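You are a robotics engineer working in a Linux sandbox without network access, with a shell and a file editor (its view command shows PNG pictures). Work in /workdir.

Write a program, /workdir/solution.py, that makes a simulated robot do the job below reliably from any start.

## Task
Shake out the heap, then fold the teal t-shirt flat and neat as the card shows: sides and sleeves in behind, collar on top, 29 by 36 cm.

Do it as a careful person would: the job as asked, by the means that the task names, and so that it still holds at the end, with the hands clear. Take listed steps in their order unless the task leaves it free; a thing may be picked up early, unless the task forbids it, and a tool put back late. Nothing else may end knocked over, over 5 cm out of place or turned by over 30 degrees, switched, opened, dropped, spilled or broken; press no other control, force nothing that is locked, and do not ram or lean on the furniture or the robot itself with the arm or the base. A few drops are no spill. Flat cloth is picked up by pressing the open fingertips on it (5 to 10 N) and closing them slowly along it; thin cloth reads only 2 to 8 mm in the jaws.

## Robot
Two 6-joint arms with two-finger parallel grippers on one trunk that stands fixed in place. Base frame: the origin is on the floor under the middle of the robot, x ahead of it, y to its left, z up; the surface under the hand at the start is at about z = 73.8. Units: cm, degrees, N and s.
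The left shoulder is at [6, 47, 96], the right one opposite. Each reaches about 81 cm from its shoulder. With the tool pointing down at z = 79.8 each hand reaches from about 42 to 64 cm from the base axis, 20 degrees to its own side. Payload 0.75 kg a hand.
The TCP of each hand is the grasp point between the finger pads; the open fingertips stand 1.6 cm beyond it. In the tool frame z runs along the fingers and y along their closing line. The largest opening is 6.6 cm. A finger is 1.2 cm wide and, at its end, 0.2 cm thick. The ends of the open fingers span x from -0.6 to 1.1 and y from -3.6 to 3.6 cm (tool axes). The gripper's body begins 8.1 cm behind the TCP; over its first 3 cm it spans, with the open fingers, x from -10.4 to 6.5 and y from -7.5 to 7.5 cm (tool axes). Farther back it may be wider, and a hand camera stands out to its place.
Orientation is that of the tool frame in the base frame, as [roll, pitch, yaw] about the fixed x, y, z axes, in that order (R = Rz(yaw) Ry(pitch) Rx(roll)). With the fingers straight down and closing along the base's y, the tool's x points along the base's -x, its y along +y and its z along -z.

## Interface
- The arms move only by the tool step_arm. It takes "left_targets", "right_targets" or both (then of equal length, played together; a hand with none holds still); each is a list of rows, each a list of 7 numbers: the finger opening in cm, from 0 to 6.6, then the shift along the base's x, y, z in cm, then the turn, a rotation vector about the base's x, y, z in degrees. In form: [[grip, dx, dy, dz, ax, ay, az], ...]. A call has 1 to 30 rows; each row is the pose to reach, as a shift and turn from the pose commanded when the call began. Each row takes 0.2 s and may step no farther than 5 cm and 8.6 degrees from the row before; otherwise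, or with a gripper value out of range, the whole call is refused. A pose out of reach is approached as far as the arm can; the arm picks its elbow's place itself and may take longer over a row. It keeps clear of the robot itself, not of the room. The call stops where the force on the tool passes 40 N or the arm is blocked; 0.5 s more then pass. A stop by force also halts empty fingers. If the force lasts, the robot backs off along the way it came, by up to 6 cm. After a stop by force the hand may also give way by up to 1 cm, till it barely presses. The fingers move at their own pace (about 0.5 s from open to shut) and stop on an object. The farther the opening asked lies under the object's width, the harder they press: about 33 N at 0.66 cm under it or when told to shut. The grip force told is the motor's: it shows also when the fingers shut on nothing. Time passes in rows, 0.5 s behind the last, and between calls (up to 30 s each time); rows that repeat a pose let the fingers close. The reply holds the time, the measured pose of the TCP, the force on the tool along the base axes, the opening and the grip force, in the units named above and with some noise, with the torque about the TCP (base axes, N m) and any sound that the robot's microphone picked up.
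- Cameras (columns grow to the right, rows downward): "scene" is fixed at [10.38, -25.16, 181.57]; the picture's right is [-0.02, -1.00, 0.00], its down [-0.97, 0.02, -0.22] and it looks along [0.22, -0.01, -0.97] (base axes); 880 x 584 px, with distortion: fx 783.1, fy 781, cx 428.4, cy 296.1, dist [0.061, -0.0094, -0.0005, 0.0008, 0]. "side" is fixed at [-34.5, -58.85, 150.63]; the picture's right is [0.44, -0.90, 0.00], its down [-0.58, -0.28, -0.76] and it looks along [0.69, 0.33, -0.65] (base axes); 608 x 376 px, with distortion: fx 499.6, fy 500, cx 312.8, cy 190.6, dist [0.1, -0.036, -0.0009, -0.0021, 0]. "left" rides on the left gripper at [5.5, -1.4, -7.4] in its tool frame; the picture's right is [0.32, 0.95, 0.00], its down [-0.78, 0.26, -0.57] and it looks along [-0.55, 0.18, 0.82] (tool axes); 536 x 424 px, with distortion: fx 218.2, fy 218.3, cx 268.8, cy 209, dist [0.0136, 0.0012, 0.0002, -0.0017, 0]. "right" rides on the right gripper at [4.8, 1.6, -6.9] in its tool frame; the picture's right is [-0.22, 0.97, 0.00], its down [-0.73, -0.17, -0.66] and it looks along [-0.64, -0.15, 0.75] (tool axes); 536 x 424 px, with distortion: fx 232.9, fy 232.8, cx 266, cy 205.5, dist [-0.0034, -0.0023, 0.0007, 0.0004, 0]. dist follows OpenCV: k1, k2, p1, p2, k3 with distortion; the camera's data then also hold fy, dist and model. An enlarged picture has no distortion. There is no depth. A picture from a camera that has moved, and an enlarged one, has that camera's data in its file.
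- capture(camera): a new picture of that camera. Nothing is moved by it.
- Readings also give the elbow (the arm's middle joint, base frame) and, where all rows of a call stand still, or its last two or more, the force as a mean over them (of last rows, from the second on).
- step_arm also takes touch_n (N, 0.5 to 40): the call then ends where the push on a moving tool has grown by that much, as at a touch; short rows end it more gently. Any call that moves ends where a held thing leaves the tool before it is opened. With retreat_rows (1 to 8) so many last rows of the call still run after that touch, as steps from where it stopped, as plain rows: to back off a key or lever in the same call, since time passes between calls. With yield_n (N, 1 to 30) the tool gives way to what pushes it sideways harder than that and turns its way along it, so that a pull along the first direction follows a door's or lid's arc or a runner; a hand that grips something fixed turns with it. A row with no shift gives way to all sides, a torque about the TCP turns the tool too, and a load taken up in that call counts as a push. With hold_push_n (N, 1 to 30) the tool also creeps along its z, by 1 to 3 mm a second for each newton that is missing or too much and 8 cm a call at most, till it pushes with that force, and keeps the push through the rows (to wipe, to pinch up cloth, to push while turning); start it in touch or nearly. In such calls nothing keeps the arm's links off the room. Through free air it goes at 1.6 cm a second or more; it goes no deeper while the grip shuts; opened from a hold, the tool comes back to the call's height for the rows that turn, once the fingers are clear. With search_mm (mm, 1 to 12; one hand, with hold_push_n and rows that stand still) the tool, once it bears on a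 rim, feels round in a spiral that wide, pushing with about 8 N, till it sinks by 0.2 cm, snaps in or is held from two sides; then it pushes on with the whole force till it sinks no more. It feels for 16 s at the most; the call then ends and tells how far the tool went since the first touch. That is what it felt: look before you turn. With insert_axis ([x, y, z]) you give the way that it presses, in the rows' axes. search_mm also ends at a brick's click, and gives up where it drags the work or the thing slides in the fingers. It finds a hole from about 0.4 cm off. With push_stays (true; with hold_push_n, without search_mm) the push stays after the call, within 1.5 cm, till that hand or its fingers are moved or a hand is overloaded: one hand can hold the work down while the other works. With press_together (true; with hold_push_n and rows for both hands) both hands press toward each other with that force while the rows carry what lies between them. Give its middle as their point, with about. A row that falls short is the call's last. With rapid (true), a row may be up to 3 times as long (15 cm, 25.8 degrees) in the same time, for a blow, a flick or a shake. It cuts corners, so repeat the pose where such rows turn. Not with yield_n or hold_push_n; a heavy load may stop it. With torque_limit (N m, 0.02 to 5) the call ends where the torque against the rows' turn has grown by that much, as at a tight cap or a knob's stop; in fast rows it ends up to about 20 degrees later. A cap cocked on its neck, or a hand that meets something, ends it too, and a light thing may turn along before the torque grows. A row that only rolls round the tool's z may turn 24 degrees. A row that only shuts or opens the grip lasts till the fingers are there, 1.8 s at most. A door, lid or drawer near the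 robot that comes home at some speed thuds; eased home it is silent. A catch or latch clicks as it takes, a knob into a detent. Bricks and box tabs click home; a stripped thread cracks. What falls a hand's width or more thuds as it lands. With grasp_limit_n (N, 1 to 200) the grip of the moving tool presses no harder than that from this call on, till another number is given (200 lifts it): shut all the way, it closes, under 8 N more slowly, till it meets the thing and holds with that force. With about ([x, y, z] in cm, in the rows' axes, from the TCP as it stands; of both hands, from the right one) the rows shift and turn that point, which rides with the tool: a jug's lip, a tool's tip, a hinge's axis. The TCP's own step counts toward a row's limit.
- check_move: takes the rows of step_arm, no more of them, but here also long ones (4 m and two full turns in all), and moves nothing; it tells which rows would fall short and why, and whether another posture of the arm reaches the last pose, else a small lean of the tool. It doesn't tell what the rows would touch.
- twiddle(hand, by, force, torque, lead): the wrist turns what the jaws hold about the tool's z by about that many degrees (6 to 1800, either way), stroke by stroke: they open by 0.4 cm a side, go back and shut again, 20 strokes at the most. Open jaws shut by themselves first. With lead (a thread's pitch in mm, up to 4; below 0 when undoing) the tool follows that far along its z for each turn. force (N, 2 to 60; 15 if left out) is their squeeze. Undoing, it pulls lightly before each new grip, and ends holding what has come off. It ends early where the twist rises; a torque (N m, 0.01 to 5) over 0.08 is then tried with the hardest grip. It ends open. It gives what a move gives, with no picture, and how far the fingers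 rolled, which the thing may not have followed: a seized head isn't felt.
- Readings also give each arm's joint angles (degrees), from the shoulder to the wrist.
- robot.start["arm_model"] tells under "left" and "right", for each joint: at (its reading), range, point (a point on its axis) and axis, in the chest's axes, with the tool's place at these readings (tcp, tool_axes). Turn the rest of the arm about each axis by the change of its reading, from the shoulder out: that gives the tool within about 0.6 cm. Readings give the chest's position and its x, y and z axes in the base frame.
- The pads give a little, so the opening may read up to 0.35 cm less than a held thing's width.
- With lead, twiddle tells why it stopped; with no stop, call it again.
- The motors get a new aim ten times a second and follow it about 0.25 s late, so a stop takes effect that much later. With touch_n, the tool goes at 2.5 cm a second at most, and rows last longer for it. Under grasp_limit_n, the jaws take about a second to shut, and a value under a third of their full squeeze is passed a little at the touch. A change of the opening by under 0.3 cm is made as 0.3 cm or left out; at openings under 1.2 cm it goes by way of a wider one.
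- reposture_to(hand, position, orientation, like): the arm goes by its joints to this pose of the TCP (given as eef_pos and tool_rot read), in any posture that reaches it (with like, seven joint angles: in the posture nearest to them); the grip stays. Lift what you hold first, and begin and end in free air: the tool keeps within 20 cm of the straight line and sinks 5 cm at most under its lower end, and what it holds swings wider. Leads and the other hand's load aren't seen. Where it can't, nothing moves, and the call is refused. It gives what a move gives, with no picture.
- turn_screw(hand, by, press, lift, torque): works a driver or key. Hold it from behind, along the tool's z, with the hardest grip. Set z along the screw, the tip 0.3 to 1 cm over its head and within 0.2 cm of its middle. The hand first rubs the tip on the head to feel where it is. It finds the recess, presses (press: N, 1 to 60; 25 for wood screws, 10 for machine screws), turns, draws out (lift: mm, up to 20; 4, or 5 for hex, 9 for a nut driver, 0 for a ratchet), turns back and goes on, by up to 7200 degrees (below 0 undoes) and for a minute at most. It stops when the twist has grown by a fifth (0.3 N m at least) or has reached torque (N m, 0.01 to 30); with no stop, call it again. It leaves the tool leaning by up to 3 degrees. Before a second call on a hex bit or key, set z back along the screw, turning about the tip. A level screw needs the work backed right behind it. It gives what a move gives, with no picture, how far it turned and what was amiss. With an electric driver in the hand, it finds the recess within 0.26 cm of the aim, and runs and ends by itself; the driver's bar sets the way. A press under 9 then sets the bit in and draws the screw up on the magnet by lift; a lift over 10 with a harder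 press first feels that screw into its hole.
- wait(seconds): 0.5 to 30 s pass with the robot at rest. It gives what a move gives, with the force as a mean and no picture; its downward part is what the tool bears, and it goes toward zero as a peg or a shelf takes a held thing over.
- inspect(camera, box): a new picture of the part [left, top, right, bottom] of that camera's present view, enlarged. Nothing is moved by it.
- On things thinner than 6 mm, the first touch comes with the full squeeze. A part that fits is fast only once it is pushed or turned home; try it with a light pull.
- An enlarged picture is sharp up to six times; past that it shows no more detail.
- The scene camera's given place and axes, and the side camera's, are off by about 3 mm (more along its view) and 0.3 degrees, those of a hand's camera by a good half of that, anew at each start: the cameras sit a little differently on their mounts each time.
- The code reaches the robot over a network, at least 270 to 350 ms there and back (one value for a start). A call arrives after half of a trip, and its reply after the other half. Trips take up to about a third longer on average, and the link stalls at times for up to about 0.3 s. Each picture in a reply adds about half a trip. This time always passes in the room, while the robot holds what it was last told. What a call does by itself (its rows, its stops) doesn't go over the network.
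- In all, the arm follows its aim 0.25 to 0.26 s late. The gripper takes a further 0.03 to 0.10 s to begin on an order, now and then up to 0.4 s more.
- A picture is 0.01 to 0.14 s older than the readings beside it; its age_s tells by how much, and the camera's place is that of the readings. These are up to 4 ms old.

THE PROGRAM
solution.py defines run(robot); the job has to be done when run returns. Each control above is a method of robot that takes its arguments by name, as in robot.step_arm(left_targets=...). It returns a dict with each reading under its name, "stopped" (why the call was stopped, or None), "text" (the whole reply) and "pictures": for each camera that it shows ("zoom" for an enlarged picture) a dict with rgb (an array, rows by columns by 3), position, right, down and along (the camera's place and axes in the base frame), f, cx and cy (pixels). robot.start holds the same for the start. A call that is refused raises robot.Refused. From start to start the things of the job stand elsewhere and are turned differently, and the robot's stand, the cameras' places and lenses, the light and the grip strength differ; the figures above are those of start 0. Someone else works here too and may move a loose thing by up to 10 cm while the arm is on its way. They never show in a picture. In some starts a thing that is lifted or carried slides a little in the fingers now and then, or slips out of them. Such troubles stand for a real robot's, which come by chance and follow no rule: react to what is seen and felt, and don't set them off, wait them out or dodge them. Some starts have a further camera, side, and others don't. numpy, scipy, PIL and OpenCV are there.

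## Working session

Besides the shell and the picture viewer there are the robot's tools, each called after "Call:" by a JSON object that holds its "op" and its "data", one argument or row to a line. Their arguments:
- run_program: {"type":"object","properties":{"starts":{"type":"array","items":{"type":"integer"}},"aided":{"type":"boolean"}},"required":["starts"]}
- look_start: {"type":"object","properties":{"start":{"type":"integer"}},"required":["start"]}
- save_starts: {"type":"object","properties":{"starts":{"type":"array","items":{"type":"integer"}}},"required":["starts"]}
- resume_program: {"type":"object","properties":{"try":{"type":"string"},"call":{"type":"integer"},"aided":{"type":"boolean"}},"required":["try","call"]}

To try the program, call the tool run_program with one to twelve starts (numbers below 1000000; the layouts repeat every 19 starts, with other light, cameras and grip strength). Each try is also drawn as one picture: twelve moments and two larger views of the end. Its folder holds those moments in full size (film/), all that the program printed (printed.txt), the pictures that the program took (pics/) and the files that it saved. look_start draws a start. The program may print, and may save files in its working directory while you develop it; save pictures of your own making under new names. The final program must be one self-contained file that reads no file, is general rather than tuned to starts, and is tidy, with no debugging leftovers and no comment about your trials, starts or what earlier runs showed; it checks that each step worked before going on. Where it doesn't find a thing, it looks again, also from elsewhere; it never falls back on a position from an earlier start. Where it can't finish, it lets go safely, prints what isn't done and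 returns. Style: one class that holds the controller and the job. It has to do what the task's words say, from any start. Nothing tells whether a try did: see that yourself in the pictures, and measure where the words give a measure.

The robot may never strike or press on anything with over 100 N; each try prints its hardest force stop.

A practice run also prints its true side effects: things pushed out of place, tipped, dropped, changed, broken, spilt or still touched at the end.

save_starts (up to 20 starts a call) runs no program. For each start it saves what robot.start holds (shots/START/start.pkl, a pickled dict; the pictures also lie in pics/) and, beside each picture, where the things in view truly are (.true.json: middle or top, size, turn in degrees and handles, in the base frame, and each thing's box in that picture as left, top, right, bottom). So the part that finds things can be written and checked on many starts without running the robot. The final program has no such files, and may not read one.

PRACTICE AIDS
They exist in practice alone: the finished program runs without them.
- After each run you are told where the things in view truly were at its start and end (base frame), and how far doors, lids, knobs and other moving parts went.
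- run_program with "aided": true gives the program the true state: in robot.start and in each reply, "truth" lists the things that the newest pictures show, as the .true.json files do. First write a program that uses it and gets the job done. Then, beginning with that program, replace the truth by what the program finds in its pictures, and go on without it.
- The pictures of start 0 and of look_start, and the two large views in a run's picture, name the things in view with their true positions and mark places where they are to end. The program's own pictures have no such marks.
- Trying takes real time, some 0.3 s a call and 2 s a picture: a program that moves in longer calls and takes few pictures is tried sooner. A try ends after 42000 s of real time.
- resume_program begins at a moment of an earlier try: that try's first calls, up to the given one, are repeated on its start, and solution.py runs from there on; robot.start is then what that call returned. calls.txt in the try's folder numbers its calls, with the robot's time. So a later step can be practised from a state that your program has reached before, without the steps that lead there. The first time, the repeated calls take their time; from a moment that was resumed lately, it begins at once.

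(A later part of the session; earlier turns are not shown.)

```bash
cd /workdir; cat src/d_unfold.py src/e_fold.py src/z_tail.py
```

```text
    # ---------------------------------------------------------------- shaking out

    def find_shirt(self):
        for _ in range(3):
            self.survey()
            if self.shirt.sum() > 100 * MAP_SCALE ** 2:
                return
        raise Setback("the shirt was not found")

    def take_heap(self):
        """Takes the shirt by its thickest part, and tells with which hand."""
        if any(norm(self.aim[hand] - self.lookout(hand)[0]) > 3 for hand in HANDS):
            self.let_go(0)
        self.find_shirt()
        depth = ndimage.distance_transform_edt(self.shirt) / MAP_SCALE
        worth = {hand: np.minimum(depth, 2 * self.access[hand]) for hand in HANDS}
        hand = max(HANDS, key=lambda hand: worth[hand].max() - SIDE[hand])
        xy = GRID[np.unravel_index(worth[hand].argmax(), MAP_SHAPE)]
        self.seat({hand: self.fingertips_at(hand, xy, self.azimuth(hand, xy))}, {hand: 5.0}, 5.0)
        self.shut({hand: -0.3 * UP}, 6)
        self.check_hold([hand])
        return hand

    def dangle(self, hand):
        """Shakes the shirt from one hand, high up, and tells how far down it hangs."""
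        other = OTHER[hand]
        free = GRID[(self.on_table > 8) & (GRID[..., 0] > 31) & (self.access[other] > 5)]
        xy = free[norm(free - self.shoulder[hand][:2]).argmin()]
        top = self.above(xy, 86)
        while not len(self.tilts(hand, top)):
            top = top - UP
        facing, toward = self.azimuth(hand, xy), self.azimuth(other, xy)
        watch = self.above(self.shoulder[other][:2] + 27 * along(toward), 38), attitude(toward, 55), OPEN
        self.move({hand: (at_height(self.aim[hand], max(self.aim[hand][2], self.table + 14)),), "step": 5})
        self.check_hold([hand])
        self.move({other: (self.aim[other] + UP, None, OPEN), "rows": 2},
                  {hand: (self.above(xy, 45), facing), other: (at_height(self.aim[other], self.table + 50),)},
                  {hand: (top,), other: watch, "step": 10},
                  *[{hand: (top - dip * UP,), "step": 13} for dip in (12, 0, 12, 0)], {"rows": 3})
        self.check_hold([hand])
        camera = self.picture(other)
        aside, drop = np.meshgrid(np.arange(-20, 20, 0.5), np.arange(20, 100, 0.5))
        pixels, seen = project(camera, at_height(xy + aside[..., None] * along(toward + 90), top[2] - drop))
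        cloth = largest(seen & (sample(camera["teal"], pixels) > 0.5))
        if not cloth.any():
            raise Setback("no shirt hangs from the hand")
        return float(drop[cloth].max())

    def take_lowest(self, hand, length):
        """Trails the dangling shirt's lowest tip onto the table and pinches it with the other hand."""
        other, start, way = OTHER[hand], self.aim[hand][:2], 12 + 18 * SIDE[hand]
        height = min(length + 3, self.aim[hand][2] - self.table)
        self.move({hand: (self.above(start, height),)},
                  {hand: (self.above(start + 32 * along(way), max(min(length, height) - 30, 10)),),
                   other: self.lookout(other), "step": 6})
        self.survey(["scene"])
        if self.find_tip(other, way + 180) is None:
            self.look_closely(other, start)
        tip = self.find_tip(other, way + 180)
        if tip is None:
            raise Setback("the shirt's tip was not found")
        self.pinch({other: (self.inside(tip), way)})

    def hold_far_ends(self):
        """Passes the shirt from hand to hand by its lowest tip, till the hands hold two far ends of it."""
        holding = [hand for hand in HANDS if self.holds(hand)]
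        hand = holding[0] if holding else self.take_heap()
        for turn in range(4):
            length = self.dangle(hand)
            self.take_lowest(hand, length)
            hand = OTHER[hand]
            if length > 68 and (turn or holding):
                break
        return length

    def hang_out(self, rest, height):
        """Lifts the shirt between both hands, draws it taut and shakes it. Tells the hands' span."""
        self.note_hold()
        self.move({hand: (at_height(self.aim[hand], max(self.aim[hand][2], self.table + 18)),) for hand in HANDS} | {"step": 4.5})
        self.check_hold()
        centre = np.array([54.0, -4.0])
        legs = [self.pair(centre, 0, min(0.85 * rest, 52), height - 8)]
        for span in rest * np.arange(0.92 if rest < 50 else 0.84, 1.1, 0.08):
            self.move(*legs, self.pair(centre, 0, span, height, step=4))
            legs = []
            if self.tension() > 3.5:
                break
        self.move(*[self.pair(centre, 0, span, height + rise, step=11) for rise in (4, -6, 4, -6, 2)])
        self.check_hold()
        return span

    def spread(self, rest, length):
        """Lays the shirt down from two held points, flat at the end that hangs so far below them.
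        Tells the direction of the lay and where the held points were left."""
        def cost(place):
            return (sum(shortfall(lookup(self.access[hand], place(0, SIDE[hand] * 23)), 3) for hand in HANDS)
                    + sum(shortfall(lookup(self.off_card, place(ahead, -25)), 5, 0.6) for ahead in (8, 16, 24)))

        edge, way = self.best_place((35, -6, 0), cost)
        span = self.hang_out(rest, length + 9)
        ends = {}
        for hand in HANDS:
            free = GRID[self.access[hand] > 4]
            ends[hand] = free[norm(free - edge - [36, SIDE[hand] * 0.44 * span] @ frame(way)).argmin()]
        self.move(*self.drape(edge + length * along(way), way, span, length, 7, length - 32),
                  *({hand: (self.above(ends[hand] + ahead * along(way), height),) for hand in HANDS} | {"step": 3}
                    for ahead, height in ((3, 9), (0, 2.8))))
        self.check_hold()
        self.let_go(1.0)
        self.find_shirt()
        return way, ends

    def hold_hem(self):
        """Shakes the shirt out: from two far ends, then from its sleeves, till each hand can take a corner of the hem."""
        way, ends = self.spread(min(self.hold_far_ends(), 78) - 2, 45)
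        for turn in range(4):
            low = min(end @ along(way) for end in ends.values()) - 12
            left, right, tip = (self.corner(lambda places: pull * places @ along(way + aside) + (places @ along(way) > low))
                                for pull, aside in ((0.025, -40), (0.025, 40), (0.01, 0)))
            if self.is_hem(left, right):
                self.pinch_both({"left": self.inside(left), "right": self.inside(right)})
                return
            hand = min(HANDS, key=lambda hand: norm(ends[hand] - tip))
            front_down = self.lettering.sum() < 5 * MAP_SCALE ** 2
            self.pinch_both({hand: self.inside(tip), OTHER[hand]: self.rim_spot(ends[OTHER[hand]])})
            if turn == 3:
                raise Setback("the hem's corners did not come free")
            if turn == 0 and front_down:
                self.change_hands()
            way, ends = self.spread(SLEEVE_SPAN, 52)

    def change_hands(self):
        """Turns the shirt round: puts the held points down where both hands reach them, and takes each with the other hand."""
        centre, way, span = self.note_hold()
        self.move({hand: (at_height(self.aim[hand], max(self.aim[hand][2], self.table + 18)),) for hand in HANDS} | {"step": 4.5},
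                  *(self.pair(np.array(xy), way, span, height, step=step) for *xy, way, span, height, step in (
                      (52, -6, 10, 42, 60, 8), (45, -19, 65, 40, 62, 8), (44, -22, 78, 38, 42, 8), (43, -22, 82, 36, 21, 6),
                      (41, -6, 90, 30, 7, 4), (40, -1, 92, 27, 2.8, 2))))
        self.check_hold()
        spots = {OTHER[hand]: self.aim[hand][:2] for hand in HANDS}
        self.let_go(0.5)
        self.find_shirt()
        self.pinch_both({hand: self.rim_spot(xy + [0, 2]) for hand, xy in spots.items()})

    def lay_open(self):
        """Lays the shirt down from its hem, front up and collar near. Tells the direction from collar to hem."""
        def cost(place):
            return (sum(shortfall(lookup(self.access[hand], place(33, SIDE[hand] * 22)), 4, 2)
                        + shortfall(lookup(self.access[hand], place(47, SIDE[hand] * 23)), -3, 0.5) for hand in HANDS)
                    + shortfall(lookup(self.on_table, place(26, 24)), 3) + shortfall(lookup(self.on_table, place(4, 16)), 0, 0.3)
                    + sum(shortfall(lookup(self.off_card, place(*spot)), 3) for spot in ((8, -23), (16, -30), (24, -30)))
                    + sum(shortfall(place(-2, aside)[..., 0], 23, 3) for aside in (-10, 10)))

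        collar, way = self.best_place((26, -10, 8), cost)
        body = collar + np.mgrid[12:36, -16:17].reshape(2, -1).T @ frame(way)
        for attempt in range(4):
            span = self.hang_out(HEM_WIDTH - 4, SHIRT_LENGTH + 3)
            self.move(*self.drape(collar + SHIRT_LENGTH * along(way), way, span, SHIRT_LENGTH, 4, 29),
                      *self.sweep(collar, way, (48, 22, span, 4)))
            self.check_hold()
            self.survey(["scene"])
            lies_open, found = lookup(self.known & ~self.shirt, body).mean() < 0.1, self.find_print(way)
            if lies_open and found and abs(found[1] - way) < 12:
                self.move(*self.sweep(collar, way, (49, 13, span - 2, 4)))
                self.let_go()
                return way
            self.move(self.pair(collar + 22 * along(way), way, span, 58))
            if lies_open and not found:
                self.change_hands()
            elif attempt:
                break
        raise Setback("the shirt did not hang open from its hem")

    # ---------------------------------------------------------------- folding

    def look_at_front(self, way):
        self.find_shirt()
        found = self.find_print(way)
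        if not found:
            raise Setback("the print is not on top")
        return found

    def fold_across(self, way):
        """Takes the open shirt by its sides and lays it down with the hem's half behind."""
        origin, print_way = self.look_at_front(way)
        way = (way + print_way) / 2
        middle = origin + PRINT_TO_CREASE * along(way)
        sides = {hand: self.reach_of_cloth(middle, way + 90 * SIDE[hand]) for hand in HANDS}
        if not all(19 < side < 30 for side in sides.values()):
            raise Setback("the shirt's sides do not lie open")
        self.pinch({hand: (middle + (min(sides[hand], 25) - 2.0) * along(way + 90 * SIDE[hand]), way - 90 * SIDE[hand])
                    for hand in HANDS}, 3.5)
        centre, way, rest = self.note_hold()
        span = rest + 3
        self.move(*self.sweep(centre, way, (-2, 14, rest + 1, 4), (-8, 46, span, 6), (-8, 40, span, 8), (-8, 47, span, 8)))
        self.check_hold()

        def cost(place):
            shoulder = place(-32.5, WIDTH / 2)
            return (sum(shortfall(lookup(self.access[hand], place(0, SIDE[hand] * 22)), 1, 2) for hand in HANDS)
                    + shortfall(lookup(self.on_table, shoulder), 6, 2) + shortfall(shoulder[..., 0], 29, 2)
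                    + shortfall(-norm(shoulder - self.shoulder["right"][:2]), -52)
                    + sum(shortfall(lookup(self.off_card, place(*spot)), 4, 0.6) for spot in ((-33, -24), (-24, -30), (-16, -30))))

        crease, way = self.best_place((62, 0, 24), cost)
        self.move(*self.drape(crease, way, span, LENGTH, 6, 3), self.pair(crease, way, rest + 0.5, 2.6, step=1.5))
        self.check_hold()
        self.let_go()
        return way

    def scoop(self, way):
        """Takes all layers along the line of the left fold: at the shoulder, where they lie open, and at the crease."""
        origin, way = self.look_at_front(way)
        middle, ahead = origin + HELD_LINE * along(way + 90), along(way)
        to_shoulder, to_crease = (self.reach_of_cloth(middle, way + turn) for turn in (180, 0))
        if not 29 < to_shoulder + to_crease < 38:
            raise Setback("the fold across is not where it should be")
        turn = attitude(way, 10, -90)
        outer_tip = self.above(middle - (to_shoulder + 0.9) * ahead, 0)
        self.seat({"left": self.fingertips_at("left", middle + (to_crease - 1.8) * ahead, way - 90),
                   "right": (outer_tip - turn.apply([0, -OPEN / 2 - 0.2, FINGERTIP]), turn)}, {"left": 4.5, "right": OPEN})
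        self.shut({"left": -0.3 * UP, "right": at_height(1.8 * ahead, -0.4)}, 8, hold_push_n=2)

    def fold_sides(self):
        """Lays the far side down, the front back over it, and the held side in under it."""
        centre, way, rest = self.note_hold()
        span = rest + 2.5
        self.move(*self.sweep(centre, way, (0, 12, rest + 1, 3), (5, 35, span, 6)))
        self.check_hold()

        def cost(place):
            return (sum(shortfall(lookup(self.access[hand], place(ahead, SIDE[hand] * 14)), margin)
                        for hand in HANDS for ahead, margin in ((0, 7), (25, 3)))
                    + shortfall(lookup(self.off_card, place(10, -22)), 6))

        edge, way = self.best_place((38, -7, 0), cost)
        self.move(*self.sweep(edge, way, (-3, 54, span, 6), (-3, 50, span, 8), (-3, 56, span, 8)), {"rows": 2},
                  *self.sweep(edge, way, (-1.5, 50.5, span, 3), (14.5, 42.5, span, 4), (25.5, 33.5, span, 4), (26, 20.5, span, 4)),
                  *self.sweep(edge, way, (15, 11, span - 0.5, 4), (8, 5, span - 1, 3), lean=40),
                  *self.sweep(edge, way, (5, 3.5, rest + 1, 2), lean=37))
        self.check_hold()
        self.survey(["scene"], 1.5)
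        far = np.mean([12 + self.reach_of_cloth(edge + [17, aside] @ frame(way), way) for aside in (-9, 0, 9)])
        in_view = lookup(self.known, edge + np.array([[far + 7, -9], [far + 7, 9]]) @ frame(way)).min() > 0.5
        pull = np.clip(2 * (WIDTH - HELD_ROLL - 0.5 - far), 0, 8) if in_view else 3
        self.move(*self.sweep(edge, way, (5 - pull, 3, rest + 0.5, 1.5), lean=33))
        self.let_go()
        return way + 90

    def measure(self, way):
        """The folded shirt's width and length, how far its collar is off the middle, and how far anything sticks out."""
        self.survey(height=1.3)
        found = self.find_print(way)
        if not found:
            raise Setback("the print is not on top")
        origin, way = found
        points = GRID[self.shirt] - origin
        way = min(way + np.arange(-10, 10, 0.5), key=lambda trial: np.ptp(points @ frame(trial).T, axis=0).prod())
        down, across = frame(way) @ points.T
        levels = np.linspace(down.min() + 8, down.max() - 3, 12)
        left, right = (np.median([self.reach_of_cloth(origin + level * along(way), way + turn) for level in levels]) for turn in (90, -90))
        return np.ptp(across), np.ptp(down), (left - right) / 2, max(across.max() - left, -across.min() - right)

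    def work(self):
        for _ in range(2):
            try:
                if self.access is None:
                    self.find_room()
                self.hold_hem()
                self.scoop(self.fold_across(self.lay_open()))
                self.look_at_front(self.fold_sides())
                return
            except Setback as setback:
                print(f"Starting over: {setback}")


def run(robot):
    ShirtFolder(robot).work()
```

```bash
cd /workdir; cat src/devwrap.py build.py dev/s_full.py dev/ed.py st.sh lg.sh; ls dev
```

```text
import time as _time, pickle as _pickle


_LOG = open("log.txt", "w", buffering=1)
_print = print


def print(*a):
    _print(*a, file=_LOG)
    if not str(a[0]).startswith(("#", ">", "<", "STATE", "  ")):
        _print(*a)


def to_px(xy):
    return tuple(int(round(v)) for v in ((MAP_CORNER - np.asarray(xy)[:2]) * MAP_SCALE)[::-1])


class Dev(ShirtFolder):
    KEEP = ("table", "touches", "grey", "camera_skew", "edges", "card", "twist")

    def __init__(s, robot):
        s.n, s.t0, s.truth, s.robot, s.im = 0, _time.time(), None, robot, None
        s.note(robot.start)
        if "left_eef_pos" not in robot.start:
            robot.start.update(robot.wait(seconds=0.5)); s.n += 1
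        super().__init__(robot)

    def restore(s, st):
        s.n += st.pop("n")
        s.__dict__.update(st); s.card = np.array(s.card); s.edges = np.array(s.edges); s.camera_skew = {h: np.array(v) for h, v in s.camera_skew.items()}
        s.map_table()
        for h in HANDS:
            w = s.reading[h + "_gripper_width"]; s.grip[h] = 0 if w < 1.3 else min(OPEN, w)

    def state(s):
        plain = lambda v: {k: plain(x) for k, x in v.items()} if isinstance(v, dict) else None if v is None else np.round(v, 3).tolist()
        print("STATE", {"n": s.n, **{k: plain(getattr(s, k)) for k in s.KEEP}})

    def note(s, r):
        for t in r.get("truth") or []:
            if "shirt" in t["name"]:
                s.truth = t

    def call(s, name, **k):
        t = _time.time()
        r = super().call(name, **k)
        s.n += 1
        s.note(r)
        msg = "#%d %s %.0f/%.0f" % (s.n, k.get("camera", name), _time.time() - t, _time.time() - s.t0)
        if "left_eef_pos" in r:
            msg += " t=%.1f" % r["clock"]
            for h in HANDS:
                if h + "_targets" in k:
                    f = lambda v: " ".join("%.1f" % x for x in v)
                    msg += " | %s [%s] e[%s] F[%s] w%.2f g%.0f" % (h[0], f(r[h + "_eef_pos"]), f(r[h + "_eef_pos"] - s.aim[h] - k[h + "_targets"][-1][1:4]), f(r[h + "_force"]), r[h + "_gripper_width"], r[h + "_grip_force"])
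        if name == "capture":
            _pickle.dump(({k: v for k, v in s.reading.items() if k not in ("pictures", "text")}, s.truth, {k: getattr(s, k) for k in s.KEEP},
                          {**r["pictures"][k["camera"]], "rgb": cv2.imencode(".jpg", r["pictures"][k["camera"]]["rgb"][..., ::-1], [1, 96, cv2.IMWRITE_JPEG_SAMPLING_FACTOR, cv2.IMWRITE_JPEG_SAMPLING_FACTOR_444])[1]}),
                         open("cap_%03d_%s.pkl" % (s.n, k["camera"]), "wb"))
        extra = [l for l in r["text"].split("\n") if not l.startswith(("left_", "right_", "chest", "clock", "taken", "stops so far", "left joints", "right joints"))]
        print(msg, *(["!!"] + extra if any(extra) else []))
        return r

    def survey(s, *a, **k):
        super().survey(*a, **k)
        s.im = s.colours[..., ::-1].copy(); s.imname = "dbg_%03d.jpg" % s.n
        for m, c in ((s.shirt, (0, 255, 255)), (s.on_table > 0, (0, 0, 255)), (s.off_card < 0, (0, 0, 255))):
            cv2.drawContours(s.im, cv2.findContours(m.astype(np.uint8), cv2.RETR_LIST, cv2.CHAIN_APPROX_NONE)[0], -1, c, 1)
        if s.truth:
            print("   TRUTH", s.truth["own_corners"], "neck", s.truth["neck"], "open", s.truth["lies_open"], "top", s.truth["top_z"])
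            for name, p in zip("HhSsN", s.truth["own_corners"] + [s.truth["neck"]]):
                cv2.circle(s.im, to_px(p), 2, (255, 0, 255), -1); cv2.putText(s.im, name, to_px(p), 0, 0.5, (255, 0, 255), 1)
        cv2.imwrite(s.imname, s.im)
        s.state()

    def mark(s, pts, colour=(0, 0, 255), closed=None):
        if s.im is None:
            return
        if closed is None:
            for p in pts:
                cv2.circle(s.im, to_px(p), 5, colour, 1)
        else:
            cv2.polylines(s.im, [np.array([to_px(p) for p in pts])], closed, colour, 1)
        cv2.imwrite(s.imname, s.im)

    def corner(s, cost):
        out = super().corner(cost); s.mark([out], (255, 255, 255)); print("< corner", out.round(1).tolist())
        return out

    def seat(s, poses, *a, **k):
        s.mark([p + FINGERTIP * R.apply(UP) for p, R in poses.values()])
        return super().seat(poses, *a, **k)

    def shut(s, shifts, rows, **k):
        return super().shut(shifts, rows, **k)


def _trace(name):
    def f(s, *a, **k):
        short = lambda v: np.round(v, 2).tolist() if isinstance(v, (np.ndarray, float)) and np.size(v) < 9 else [short(x) for x in v] if isinstance(v, (tuple, list)) else {k: short(x) for k, x in v.items()} if isinstance(v, dict) and len(v) < 9 else v if isinstance(v, (str, int, bool, np.bool_, type(None))) else "."
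        if name not in QUIET:
            print(">", name, *short(a))
        out = getattr(ShirtFolder, name)(s, *a, **k)
        if out is not None:
            print("<", name, short(out))
        return out
    setattr(Dev, name, f)


QUIET = ("tension", "best_place", "offset_seen", "reach_of_cloth", "note_hold", "find_print", "is_hem", "find_tip")
for _n in [n for n in vars(ShirtFolder) if n not in vars(Dev) and not n.startswith("_") and n not in "measured_pose adopt_pose azimuth facing reaches tilts track move play above lookout withdraw pair fingertips_at shut holds check_hold span picture view align find_edge find_card map_table find_shirt let_go sweep drape look_at_front rim_spot inside pinch_both".split()]:
    _trace(_n)


def run(robot):
    s = Dev(robot)
    if RESUME:
        s.restore(RESUME)
    try:
        exec(SCRIPT, {**globals(), "s": s})
    except Exception as e:
        import traceback
        print("  ", traceback.format_exc())
        print("EXC", repr(e)[:200], [f.name for f in traceback.extract_tb(e.__traceback__) if f.name != "f"][2:])
"""build.py final | build.py dev [SCRIPT [RUN CALL]]"""
import sys, glob, re, os
core=''.join(open(f).read() for f in sorted(glob.glob('/workdir/src/?_*.py')))
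open('/workdir/dev/core.py','w').write(core)
if sys.argv[1]=='dev':
    script=sys.argv[2] if len(sys.argv)>2 else 's.work()'
    if os.path.exists(script): script=open(script).read()
    st=None
    if len(sys.argv)>3:
        L=[eval(l[6:]) for l in open('/workdir/runs/%s/log.txt'%sys.argv[3]) if l.startswith('STATE')]
        n=int(sys.argv[4]); st=([l for l in L if l['n']<=n] or L[:1])[-1]; st['n']=n
    core+=open('/workdir/src/devwrap.py').read()+'\n\nRESUME = %r\nSCRIPT = %r\n'%(st,script)
if sys.argv[1]!='core': open('/workdir/solution.py','w').write(core)
s.find_room()
while True:
    try:
        s.hold_hem(); s.scoop(s.fold_across(s.lay_open())); m = s.measure(s.fold_sides())
        print("END", np.round(m, 1), round(s.truth["top_z"] - s.table, 1), round(s.reading["clock"]))
        if "side" in s.robot.start["pictures"]: s.picture("side")
        break
    except Setback as e:
        import traceback
        print("SET", round(s.reading["clock"]), str(e)[:70], [f.name for f in traceback.extract_tb(e.__traceback__) if f.name not in ("f", "move", "play", "check_hold")][1:])
        s.survey(["scene"])
        if s.reading["clock"] > 130: break
A,B,C,D,F,Z,W=('/workdir/src/'+n for n in ('a_head.py','b_motion.py','c_vision.py','d_unfold.py','e_fold.py','z_tail.py','devwrap.py'))
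def sub(p,a,b,n=1):
    s=open(p).read(); assert a in s,(p,a); open(p,'w').write(s.replace(a,b) if n==0 else s.replace(a,b,n))
def cut(p,start,end,new):
    s=open(p).read(); a=s.index(start); b=s.index(end,a+1) if end else len(s); open(p,'w').write(s[:a]+new+s[b:])
#!/bin/bash
# stage summary
for r in $(ls -d runs/$1_* | sort -t t -k3 -n); do echo -n "${r##*start}: "; awk '/^#/{split($1,a,"#"); n=a[2]} /^> (take_heap|spread|change_hands|lay_open|fold_across|scoop|fold_sides|look_closely|hang_out)/{printf "%s@%s ", substr($2,1,6), n} /^< (dangle|hang_out|is_hem)/{printf "[%s] ", $3} /^SET/{printf "SET "} /^END/{printf "END "}' $r/log.txt; echo; done
#!/bin/bash
grep -v -e STATE -e '^  File' -e '^    ' runs/$1/log.txt | cut -c1-${2:-200}
at.py
cardrect.py
col.py
core.py
e10.py
e11.py
e12.py
e13.py
e14.py
e15.py
e16.py
e17.py
e18.py
e2.py
e3.py
e4.py
e5.py
e6.py
e7.py
e8.py
e9.py
ed.py
ends.py
fin.py
flat.py
lay.py
lib.py
mock.py
mock2.py
opens.py
pinches.py
s1.py
s2.py
s_full.py
search.py
t_col.py
t_cor.py
t_cov.py
t_dry.py
t_print.py
t_room.py
tab.py
tables.pkl
```

```bash
cd /workdir; cat dev/ends.py dev/opens.py dev/at.py; python3 dev/ends.py 033; ls runs | tail -30; ls view | head -50
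```

```text
"""ends.py RUNNO : half fold, parcel (top views with 5 cm dots) and side view for every start that ended"""
import sys,glob,re,os,pickle; sys.path.insert(0,'/workdir/dev')
import numpy as np, cv2
from core import *
def cap(f):
    rd,truth,st,cam=pickle.load(open(f,'rb')); cam['rgb']=cv2.imdecode(cam['rgb'],1)
    for k in ("position","right","down","along"): cam[k]=np.asarray(cam[k],float)
    return st,cam
def top(f,o,w,h,b=22,k=8):
    st,cam=cap(f); A,Bb=np.meshgrid(np.arange(-23,21,1/k),np.arange(-b,b,1/k),indexing='ij')
    px,_=project(cam,at_height(np.array(o)+A[...,None]*along(w)+Bb[...,None]*along(w+90),st['table']+h))
    im=cv2.remap(cam['rgb'],px.astype(np.float32),None,cv2.INTER_CUBIC)
    cv2.rectangle(im,(int((b-14.5)*k),int(3.2*k)),(int((b+14.5)*k),int(39.2*k)),(0,0,255),1)
    return im
rows=[]
for P in sorted(glob.glob('/workdir/runs/%s_*/'%sys.argv[1]),key=lambda p:int(p.split('start')[-1][:-1])):
    if len(sys.argv)>2 and P.split('start')[-1][:-1] not in sys.argv[2:]: continue
    L=open(P+'log.txt').read().split('\n')
    if not any(l.startswith('< measure') for l in L): continue
    F={}
    for l in L:
        m=re.match(r'#(\d+) scene',l)
        if m: n=int(m[1])
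        if l.startswith('> ') and l.split()[1] in('scoop','measure','fold_across','lay_open'): stage=l.split()[1]
        if l.startswith('< find_print'): F[stage]=(P+'cap_%03d_scene.pkl'%n,*eval(l[13:]))
    ims=[top(*F['scoop'],.6,30) if 'scoop' in F else np.zeros((352,480,3),np.uint8),top(*F['measure'],1.5)]
    cv2.putText(ims[0],P.split('start')[-1][:-1],(3,20),0,.7,(0,255,255),2); rows.append(np.hstack(ims))
while len(rows)%2: rows.append(rows[0]*0)
cv2.imwrite('/workdir/view/a.png',np.vstack([np.hstack(rows[i:i+2]) for i in range(0,len(rows),2)]))
"""opens.py RUNNO: open lay (before cross pinch) and side view of the parcel"""
exec(open('/workdir/dev/ends.py').read().split('rows=[]')[0])
cols=[]
for P in sorted(glob.glob('/workdir/runs/%s_*/'%sys.argv[1]),key=lambda p:int(p.split('start')[-1][:-1])):
    if len(sys.argv)>2 and P.split('start')[-1][:-1] not in sys.argv[2:]: continue
    L=open(P+'log.txt').read().split('\n'); stage=None; F={}
    for l in L:
        if l.startswith('STATE'): n=int(re.match(r"STATE {'n': (\d+)",l)[1])
        if l.startswith('> ') and l.split()[1] in('scoop','measure','fold_across','lay_open'): stage=l.split()[1]
        if l.startswith('< find_print'): F[stage]=(n,*eval(l[13:]))
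    if 'fold_across' not in F: continue
    a=cv2.imread(P+'dbg_%03d.jpg'%F['fold_across'][0])[60:350,120:440]; cv2.putText(a,P.split('start')[-1][:-1],(3,20),0,.7,(0,255,255),2)
    out=[a]
    for name in ('side','left'):
        b=np.zeros((230,320,3),np.uint8); fs=sorted(glob.glob(P+'cap*%s.pkl'%name))
        if fs and 'measure' in F:
            st,cam=cap(fs[-1]); c=at_height(F['measure'][1],st['table']+2); px=project(cam,c)[0]; k=320/(52*cam['f']/((c-cam['position'])@cam['along']))
            b=cv2.warpAffine(cam['rgb'],np.array([[k,0,160-k*px[0]],[0,k,115-k*px[1]]]),(320,230),flags=cv2.INTER_CUBIC)
        out.append(b)
    cols.append(np.vstack(out[:2]))
while len(cols)>6 and len(cols)%6: cols.append(cols[0]*0)
cv2.imwrite('/workdir/view/a.png',np.vstack([np.hstack(cols[i:i+6]) for i in range(0,len(cols),6)]))
"""at.py RUNNO PATTERN COLS WIDTH [starts]: the last survey image before each log line that matches"""
import sys,glob,re,os,cv2,numpy as np
ims=[]; cols,w=int(sys.argv[3]),int(sys.argv[4])
for P in sorted(glob.glob('/workdir/runs/%s_*/'%sys.argv[1]),key=lambda p:int(p.split('start')[-1][:-1])):
    k=P.split('start')[-1][:-1]
    if len(sys.argv)>5 and k not in sys.argv[5:]: continue
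    last=None
    for l in open(P+'log.txt'):
        if l.startswith('STATE'): n=int(re.match(r"STATE {'n': (\d+)",l)[1])
        elif re.match(sys.argv[2],l) and n!=last:
            last=n; im=cv2.imread(P+'dbg_%03d.jpg'%n)[60:350,50:450]; im=cv2.resize(im,(w,int(w*290/400)),interpolation=cv2.INTER_AREA)
            cv2.putText(im,'%s@%d'%(k,n),(3,14),0,.5,(0,0,0),3); cv2.putText(im,'%s@%d'%(k,n),(3,14),0,.5,(0,255,255),1); ims.append(im)
while len(ims)%cols: ims.append(ims[0]*0)
cv2.imwrite('/workdir/view/a.png',np.vstack([np.hstack(ims[i:i+cols]) for i in range(0,len(ims),cols)]))
027_start35
028_start0
028_start1
028_start12
028_start13
028_start15
028_start17
028_start2
028_start3
028_start35
028_start5
028_start7
028_start9
029_start0
030_start0
031_start0
032_start0
033_start0
033_start1
033_start12
033_start13
033_start15
033_start2
033_start3
033_start35
033_start37
033_start5
033_start7
033_start9
034_start15
a.png
b.png
c_00.png
c_01.png
c_02.png
c_03.png
c_04.png
c_05.png
c_06.png
c_07.png
c_08.png
c_09.png
c_10.png
c_11.png
card.png
m.png
```

View /workdir/view/a.png

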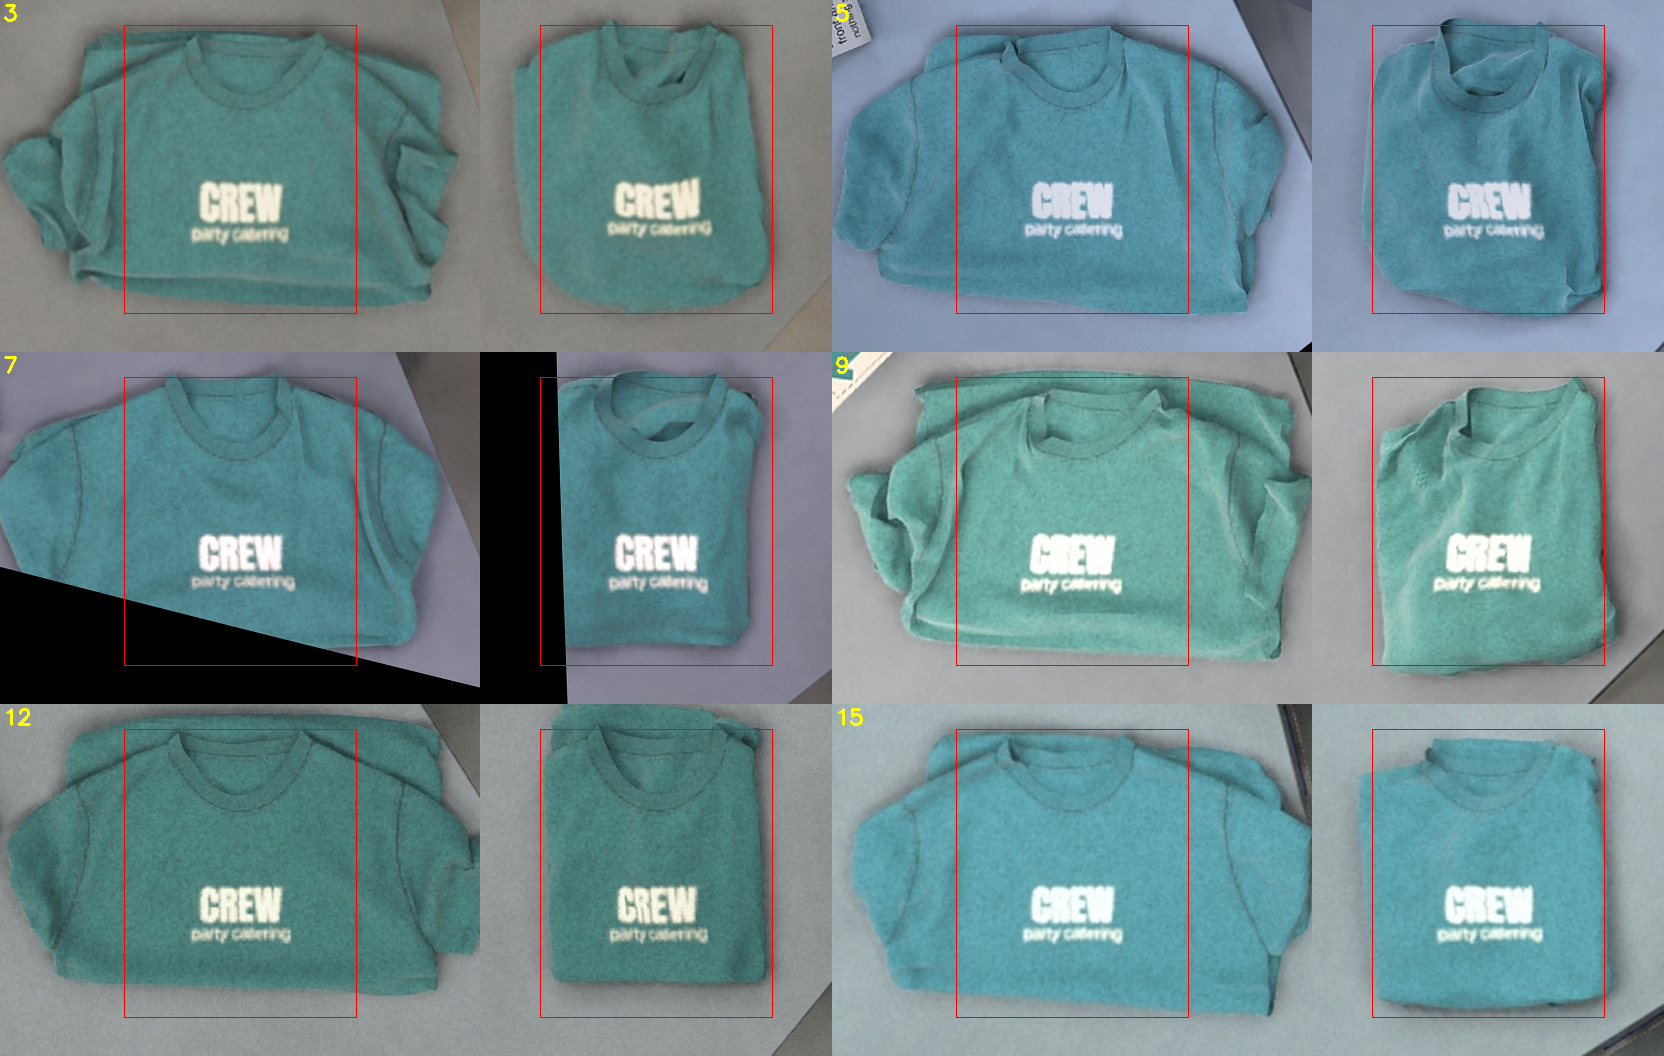

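View /workdir/start0/pics/000_scene.png

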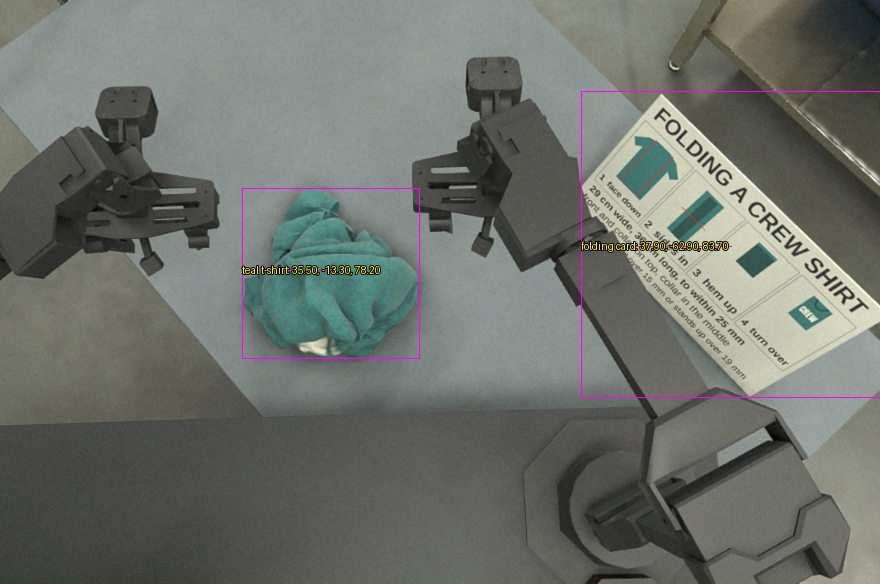

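```bash
cd /workdir; ./st.sh 033; grep -h -e '^SET' -e '^EXC' runs/033_*/log.txt | cut -c1-200; grep -h '!!' runs/033_*/log.txt | sed 's/.*!!//' | cut -c1-220 | sort | uniq -c | sort -rn | head -30
```

```text
0: take_h@5 [41.5] look_c@34 [72.0] spread@55 hang_o@55 [75.6] [False] spread@76 hang_o@76 [57.96] [False] look_c@96 look_c@104 SET 
1: take_h@5 [53.5] [79.0] look_c@44 look_c@52 SET SET SET SET SET SET 
2: take_h@5 [38.0] look_c@23 SET [39.0] look_c@31 SET [39.5] look_c@39 SET [38.5] look_c@47 SET [39.0] look_c@55 SET [39.5] look_c@63 SET [40.5] look_c@71 SET 
3: take_h@5 [37.5] [78.0] spread@40 hang_o@40 [76.0] [False] look_c@57 change@65 spread@80 hang_o@80 [74.52] [False] spread@101 hang_o@101 [74.52] [True] lay_op@121 hang_o@121 [43.5] fold_a@129 scoop@142 fold_s@155 END 
5: take_h@5 [65.5] [60.5] [75.5] spread@51 hang_o@51 [73.5] [False] change@68 spread@83 hang_o@83 [74.52] [False] spread@104 hang_o@104 [74.52] [True] lay_op@125 hang_o@125 [46.98] change@133 hang_o@148 [46.98] fold_a@157 scoop@170 fold_s@182 END 
7: take_h@5 [58.0] [72.0] spread@38 hang_o@38 [75.6] [False] SET take_h@50 [64.5] [79.5] spread@84 hang_o@84 [82.08] [False] change@103 spread@116 hang_o@116 [57.96] [False] spread@132 hang_o@132 [74.52] [False] spread@153 hang_o@153 [69.0] [True] lay_op@171 hang_o@171 [46.98] change@179 hang_o@192 [43.5] fold_a@200 scoop@213 fold_s@223 END 
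9: take_h@5 [45.5] [65.5] [74.5] spread@51 hang_o@51 [78.3] [False] change@71 spread@88 hang_o@88 [69.0] [True] lay_op@106 hang_o@106 [46.98] fold_a@115 scoop@128 fold_s@142 END 
12: take_h@5 [32.0] [79.5] spread@40 hang_o@40 [82.08] [False] change@61 spread@78 hang_o@78 [69.0] [True] lay_op@96 hang_o@96 [46.98] fold_a@105 scoop@118 fold_s@130 END 
13: take_h@5 [53.5] [75.0] spread@39 hang_o@39 [78.84] [False] change@61 spread@74 hang_o@74 [74.52] [False] spread@93 hang_o@93 [69.0] [False] spread@113 hang_o@113 [74.52] [False] SET 
15: take_h@5 [38.0] look_c@31 look_c@40 SET [39.5] [69.5] spread@78 hang_o@78 [72.9] [False] change@99 spread@114 hang_o@114 [74.52] [True] lay_op@133 hang_o@133 [46.98] fold_a@142 look_c@154 scoop@165 fold_s@177 END 
35: take_h@5 [36.0] [70.5] spread@42 hang_o@42 [73.98] [False] change@61 spread@74 hang_o@74 [74.52] [False] SET 
37: take_h@5 [40.0] [86.5] spread@41 hang_o@41 [82.08] [False] change@60 SET 
SET 212 the right hand has no cloth in it ['hold_hem', 'pinch_both', 'pinch']
SET 109 the right hand has no cloth in it ['hold_hem', 'hold_far_ends', 'take_lowest', 'pinch']
SET 115 stopped in row 15 (right hand): the force on the tool passed its limit ['hold_hem', 'hold_far_ends', 'dangle']
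SET 119 stopped in row 6 (right hand): the force on the tool passed its limit  ['hold_hem', 'hold_far_ends', 'dangle']
SET 123 stopped in row 9 (right hand): the force on the tool passed its limit  ['hold_hem', 'hold_far_ends', 'dangle']
SET 128 stopped in row 7 (right hand): the force on the tool passed its limit  ['hold_hem', 'hold_far_ends', 'dangle']
SET 132 stopped in row 10 (right hand): the force on the tool passed its limit ['hold_hem', 'hold_far_ends', 'dangle']
SET 288 the hem's corners did not come free ['hold_hem']
SET 88 the left hand has no cloth in it ['hold_hem', 'hold_far_ends', 'take_lowest', 'pinch']
SET 42 the shirt's tip was not found ['hold_hem', 'hold_far_ends', 'take_lowest']
SET 59 the shirt's tip was not found ['hold_hem', 'hold_far_ends', 'take_lowest']
SET 75 the shirt's tip was not found ['hold_hem', 'hold_far_ends', 'take_lowest']
SET 92 the shirt's tip was not found ['hold_hem', 'hold_far_ends', 'take_lowest']
SET 109 the shirt's tip was not found ['hold_hem', 'hold_far_ends', 'take_lowest']
SET 126 the shirt's tip was not found ['hold_hem', 'hold_far_ends', 'take_lowest']
SET 142 the shirt's tip was not found ['hold_hem', 'hold_far_ends', 'take_lowest']
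SET 182 the shirt's corners lie out of reach ['hold_hem', 'pinch_both']
SET 148 stopped in row 6 (right hand): the held thing left the tool; the comma ['hold_hem', 'change_hands', 'pinch_both', 'pinch', 'shut', 'shut']
SET 99 the shirt's corners lie out of reach ['hold_hem', 'pinch_both']
      4  left hand out of reach, approached as far as the arm can: row 1 (row 1: the arm would meet the robot's body; short by 0.5 cm and 1.0 degrees)
      2  left hand out of reach, approached as far as the arm can: row 7 (row 7: joint 2 at its end (1 is at the shoulder); short by 0.0 cm and 0.0 degrees)
      2  left hand out of reach, approached as far as the arm can: row 6 (row 6: joint 2 at its end (1 is at the shoulder); short by 0.0 cm and 0.0 degrees)
      2  left hand out of reach, approached as far as the arm can: row 2 (row 2: the arm would meet the robot's body; short by 0.0 cm and 0.0 degrees)
      2  left hand out of reach, approached as far as the arm can: row 2 (row 2: joint 2 at its end (1 is at the shoulder); short by 0.0 cm and 0.0 degrees)
      2  left hand out of reach, approached as far as the arm can: row 1 (row 1: joint 2 at its end (1 is at the shoulder); short by 0.3 cm and 0.0 degrees)
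      1  stopped in row 9 (right hand): the force on the tool passed its limit at 40 N (the readings are from after the stop); the commanded pose is now the measured one
      1  stopped in row 7 (right hand): the force on the tool passed its limit at 40 N (the readings are from after the stop); the commanded pose is now the measured one
      1  stopped in row 6 (right hand): the held thing left the tool; the commanded pose is now the measured one
      1  stopped in row 6 (right hand): the force on the tool passed its limit at 40 N (the readings are from after the stop); the commanded pose is now the measured one
      1  stopped in row 15 (right hand): the force on the tool passed its limit at 40 N (the readings are from after the stop) (hand on the other arm); the commanded pose is now the measured one
      1  stopped in row 10 (right hand): the force on the tool passed its limit at 40 N (the readings are from after the stop); the commanded pose is now the measured one
      1  right hand out of reach, approached as far as the arm can: row 9 (row 9: joint 5 at its end (1 is at the shoulder); short by 3.5 cm and 3.0 degrees)
      1  right hand out of reach, approached as far as the arm can: row 9 (row 9: joint 5 at its end (1 is at the shoulder); short by 2.6 cm and 2.0 degrees)
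      1  right hand out of reach, approached as far as the arm can: row 9 (row 9: joint 5 at its end (1 is at the shoulder); short by 2.5 cm and 2.0 degrees)
      1  right hand out of reach, approached as far as the arm can: row 4 (row 4: joint 2 at its end (1 is at the shoulder); short by 0.0 cm and 0.0 degrees)
      1  right hand out of reach, approached as far as the arm can: row 16 (row 16: joint 5 at its end (1 is at the shoulder); short by 4.4 cm and 4.0 degrees)
      1  right hand out of reach, approached as far as the arm can: row 14 (row 14: joint 5 at its end (1 is at the shoulder); short by 1.0 cm and 2.0 degrees)
      1  right hand out of reach, approached as far as the arm can: row 1 (row 1: joint 5 at its end (1 is at the shoulder); short by 6.1 cm and 5.0 degrees)
      1  left hand out of reach, approached as far as the arm can: row 8 (row 8: joint 2 at its end (1 is at the shoulder); short by 0.0 cm and 0.0 degrees)
      1  left hand out of reach, approached as far as the arm can: row 7 (row 7: the arm would meet the robot's body; short by 0.4 cm and 0.0 degrees)
      1  left hand out of reach, approached as far as the arm can: row 7 (row 7: the arm would meet the robot's body; short by 0.3 cm and 0.0 degrees)
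      1  left hand out of reach, approached as far as the arm can: row 25 (row 25: the arm is stretched; short by 0.9 cm and 1.0 degrees)
      1  left hand out of reach, approached as far as the arm can: row 2 (row 2: the arm would meet the robot's body; short by 0.3 cm and 0.0 degrees)
      1  left hand out of reach, approached as far as the arm can: row 16 (row 16: joint 5 at its end (1 is at the shoulder); short by 1.0 cm and 2.0 degrees) right hand out of reach, approached as far as the arm can: row 16 (ro
      1  left hand out of reach, approached as far as the arm can: row 15 (row 15: the arm would meet the robot's body; short by 0.8 cm and 0.0 degrees)
      1  left hand out of reach, approached as far as the arm can: row 13 (row 13: joint 5 at its end (1 is at the shoulder); short by 3.9 cm and 4.0 degrees)
      1  left hand out of reach, approached as far as the arm can: row 1 (row 1: the arm would meet the robot's body; short by 3.9 cm and 1.0 degrees)
      1  left hand out of reach, approached as far as the arm can: row 1 (row 1: the arm would meet the robot's body; short by 1.5 cm and 1.0 degrees)
      1  left hand out of reach, approached as far as the arm can: row 1 (row 1: the arm would meet the robot's body; short by 1.5 cm and 0.0 degrees)
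```

```bash
cd /workdir; cat dev/t_dry.py; cat dev/t_print.py | head -30; cat dev/mock2.py | head -60
```

```text
import sys,glob,os,time,runpy; sys.path.insert(0,'/workdir/dev')
import mock2, numpy as np
os.makedirs('/tmp/mock',exist_ok=True); os.chdir('/tmp/mock'); os.system('rm -f *')
G=runpy.run_path('/workdir/solution.py'); globals().update({k:v for k,v in G.items() if k[0]!='_' and k!='print'})
ROOMS={1:((47,-2),(53.6,-35,35)),13:((40,-.5),(44.3,-44.4,35)),15:((37,0),(32.3,-45,45)),5:((49,.5),(43.6,-36.9,44)),9:((46,-1),(31.8,-36.9,68.6)),35:((43,1.5),(56.8,-40,26)),0:((39,2),(47,-46,40))}
for k,(edge,card) in ROOMS.items():
    class T(Dev):
        def best_place(s,*a):
            s.bp=super().best_place(*a); out.append((s.bp[0].tolist(),float(s.bp[1]))); return s.bp
        def survey(s,*a,**k): s.shirt=s.known=np.ones(MAP_SHAPE,bool)
        def rim_spot(s,xy): return xy-[0,2]
        def offset_seen(s,hand,xy): return np.zeros(2)
        def find_print(s,way):
            s.k+=1
            return None if s.k==1 else (s.bp[0]+(19 if s.k<4 else -16)*along(s.bp[1]),s.bp[1])
        def reach_of_cloth(s,start,way):
            d=abs(wrap(way-s.bp[1])); return (16.5 if s.k<5 else 12) if d<10 else 17 if d>170 else 24
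    out=[]; s=T(mock2.Mock('0')); s.k=0; p0=[18,0]+edge[1]*along(edge[0]-90); s.edges,s.card=[np.append(p0+d,edge[0]-a) for d,a in ((0,0),(67*along(edge[0]),90),(68*along(edge[0]-90),180))],np.array(card); s.map_table(); s.move(*s.withdraw())
    s.look_closely('right',np.array([40,10.])); s.move(*s.withdraw()); s.look_closely('left',np.array([31,-12.])); s.move(*s.withdraw())
    s.pinch_both({'left':np.array([70,33.]),'right':np.array([40,-20.])})
    way,ends=s.spread(72,45); out.append([e.tolist() for e in ends.values()])
    s.pinch_both({'left':np.array([40,5.]),'right':ends['right']})
    s.change_hands(); s.spread(69,52)
    s.pinch_both({h:s.bp[0]+[2,21.5*SIDE[h]]@frame(s.bp[1]) for h in HANDS})
    s.scoop(s.fold_across(s.lay_open())); s.k+=1; s.fold_sides()
    print(k,out,round(s.reading['clock']))
import sys,os,runpy,numpy as np,cv2,glob
sys.path.insert(0,'/workdir/dev'); import mock2
os.makedirs('/tmp/mock',exist_ok=True); os.chdir('/tmp/mock')
M=runpy.run_path('/workdir/solution.py'); globals().update({k:v for k,v in M.items() if not k.startswith('__') and k!='print'})
def load(run,n,hands=True):
    first=n-2 if hands else n
    s=Dev(mock2.Mock(run,first-1))
    L=[eval(l[6:]) for l in open('/workdir/runs/%s/log.txt'%run) if l.startswith('STATE')]
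    s.restore([l for l in L if l['n']<=n][-1]); s.survey(("scene",*HANDS) if hands else ["scene"]); return s
if __name__=='__main__':
    ims=[]
    for run,n,h,way in (('028_start0',60,0,8),('028_start0',65,1,8),('028_start17',53,1,6),('028_start17',62,1,22),('028_start3',66,1,8),('028_start3',66,1,-80),('028_start12',65,1,8),('028_start0',37,1,-60)):
        s=load(run,n,h); r=s.find_print(way); print(run,n,r,np.round(s.print_size,1))
        c=to_px(r[0]); im=s.colours[...,::-1].copy(); im2=im.copy(); im2[s.bare]=(0,0,255)
        for i in (im,im2):
            i=cv2.resize(i[c[1]-45:c[1]+35,c[0]-40:c[0]+40],None,fx=3,fy=3,interpolation=cv2.INTER_CUBIC)
            d=-along(r[1]+90)[::-1]*100; cv2.line(i,tuple((np.array([121,136])+d).astype(int)),tuple((np.array([121,136])-d).astype(int)),(0,255,255),1); ims.append(i)
    cv2.imwrite('/workdir/view/a.png',np.vstack([np.hstack(ims[0::2]),np.hstack(ims[1::2])]))
"""kinematic dry run: mock2.py START | mock2.py RUN CALL (pictures replayed from that run, from that call on)"""
import sys, json, glob, re, pickle, os, runpy, numpy as np, cv2
sys.path.insert(0,'/workdir/dev')
import lib
from scipy.spatial.transform import Rotation as Rot
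def cap(f):
    rd,truth,st,cam=pickle.load(open(f,'rb')); cam['rgb']=cv2.imdecode(cam['rgb'],1)[...,::-1].copy(); return rd,truth,st,cam
class Mock:
    class Refused(Exception): pass
    def __init__(s,run,call=0):
        s.st=pickle.load(open('/workdir/shots/%d/start.pkl'%(int(run.split('start')[-1])%38),'rb')); s.pics=s.st['pictures']
        s.caps=[f for f in sorted(glob.glob('/workdir/runs/%s/cap_*.pkl'%run)) if int(f.split('cap_')[1][:3])>int(call)]
        if s.caps and int(call): s.st.update(cap(s.caps[0])[0])
        s.start=s.st; s.b=lib.Base(s)
    def step_arm(s,rapid=False,**k):
        s.st=dict(s.st,text=''); f=3 if rapid else 1
        for h in('left','right'):
            rows=k.get(h+'_targets')
            if not rows: continue
            assert len(rows)<=30
            p0=np.array(s.st[h+'_eef_pos']); R0=Rot.from_euler('xyz',s.st[h+'_tool_rot'],degrees=True); pp,Rp=p0,R0
            for i,r in enumerate(rows):
                assert 0<=r[0]<=6.6
                p=p0+r[1:4]; R=Rot.from_rotvec(r[4:],degrees=True)*R0
                assert np.linalg.norm(p-pp)<=5*f and np.degrees((R*Rp.inv()).magnitude())<=8.6*f,(h,i,r)
                q=s.b.joints(h,p,R)
                if q is None or q[1]>70 or q[1]<-104 or not 8<q[4]<126 or abs(q[5])>175 or abs(q[3])>120: print('   MOCK short',h,i,p.round(1),None if q is None else q.round())
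                pp,Rp=p,R
            if 'hold_push_n' in k: p[2]=75.65
            s.st[h+'_eef_pos']=[round(float(v),2) for v in p]; s.st[h+'_tool_rot']=list(R.as_euler('xyz',degrees=True)); s.st[h+'_gripper_width']=max(r[0],.3); n=len(rows)
            q=s.b.joints(h,p,R)
            if q is not None: u=np.radians(q[1]+11.3); s.st[h+'_elbow']=list(s.b.shoulder[h]+30.6*np.array([*(np.sin(u)*lib.along(q[0])),np.cos(u)]))
        sp=np.linalg.norm(np.array(s.st['left_eef_pos'])-s.st['right_eef_pos']); s.st['right_force']=[0,10*(sp>80),0]
        s.st['clock']+=.2*n+.85
        return s.st
    def wait(s,seconds): return s.st
    def capture(s,camera):
        truth=None
        for i,f in enumerate(s.caps):
            if f.endswith(camera+'.pkl'): _,truth,_,s.pics[camera]=cap(f); s.caps=s.caps[i+1:]; break
        return dict(text='',stopped=None,pictures={camera:s.pics[camera]},truth=[truth] if truth else None)
if __name__=='__main__':
    os.system('rm -rf /tmp/mock'); os.makedirs('/tmp/mock',exist_ok=True); os.chdir('/tmp/mock')
    runpy.run_path('/workdir/solution.py')['run'](Mock(*sys.argv[1:]))
```

```bash
cd /workdir; python3 dev/at.py 033 '< is_hem' 6 300
```

```text
(no output)
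```

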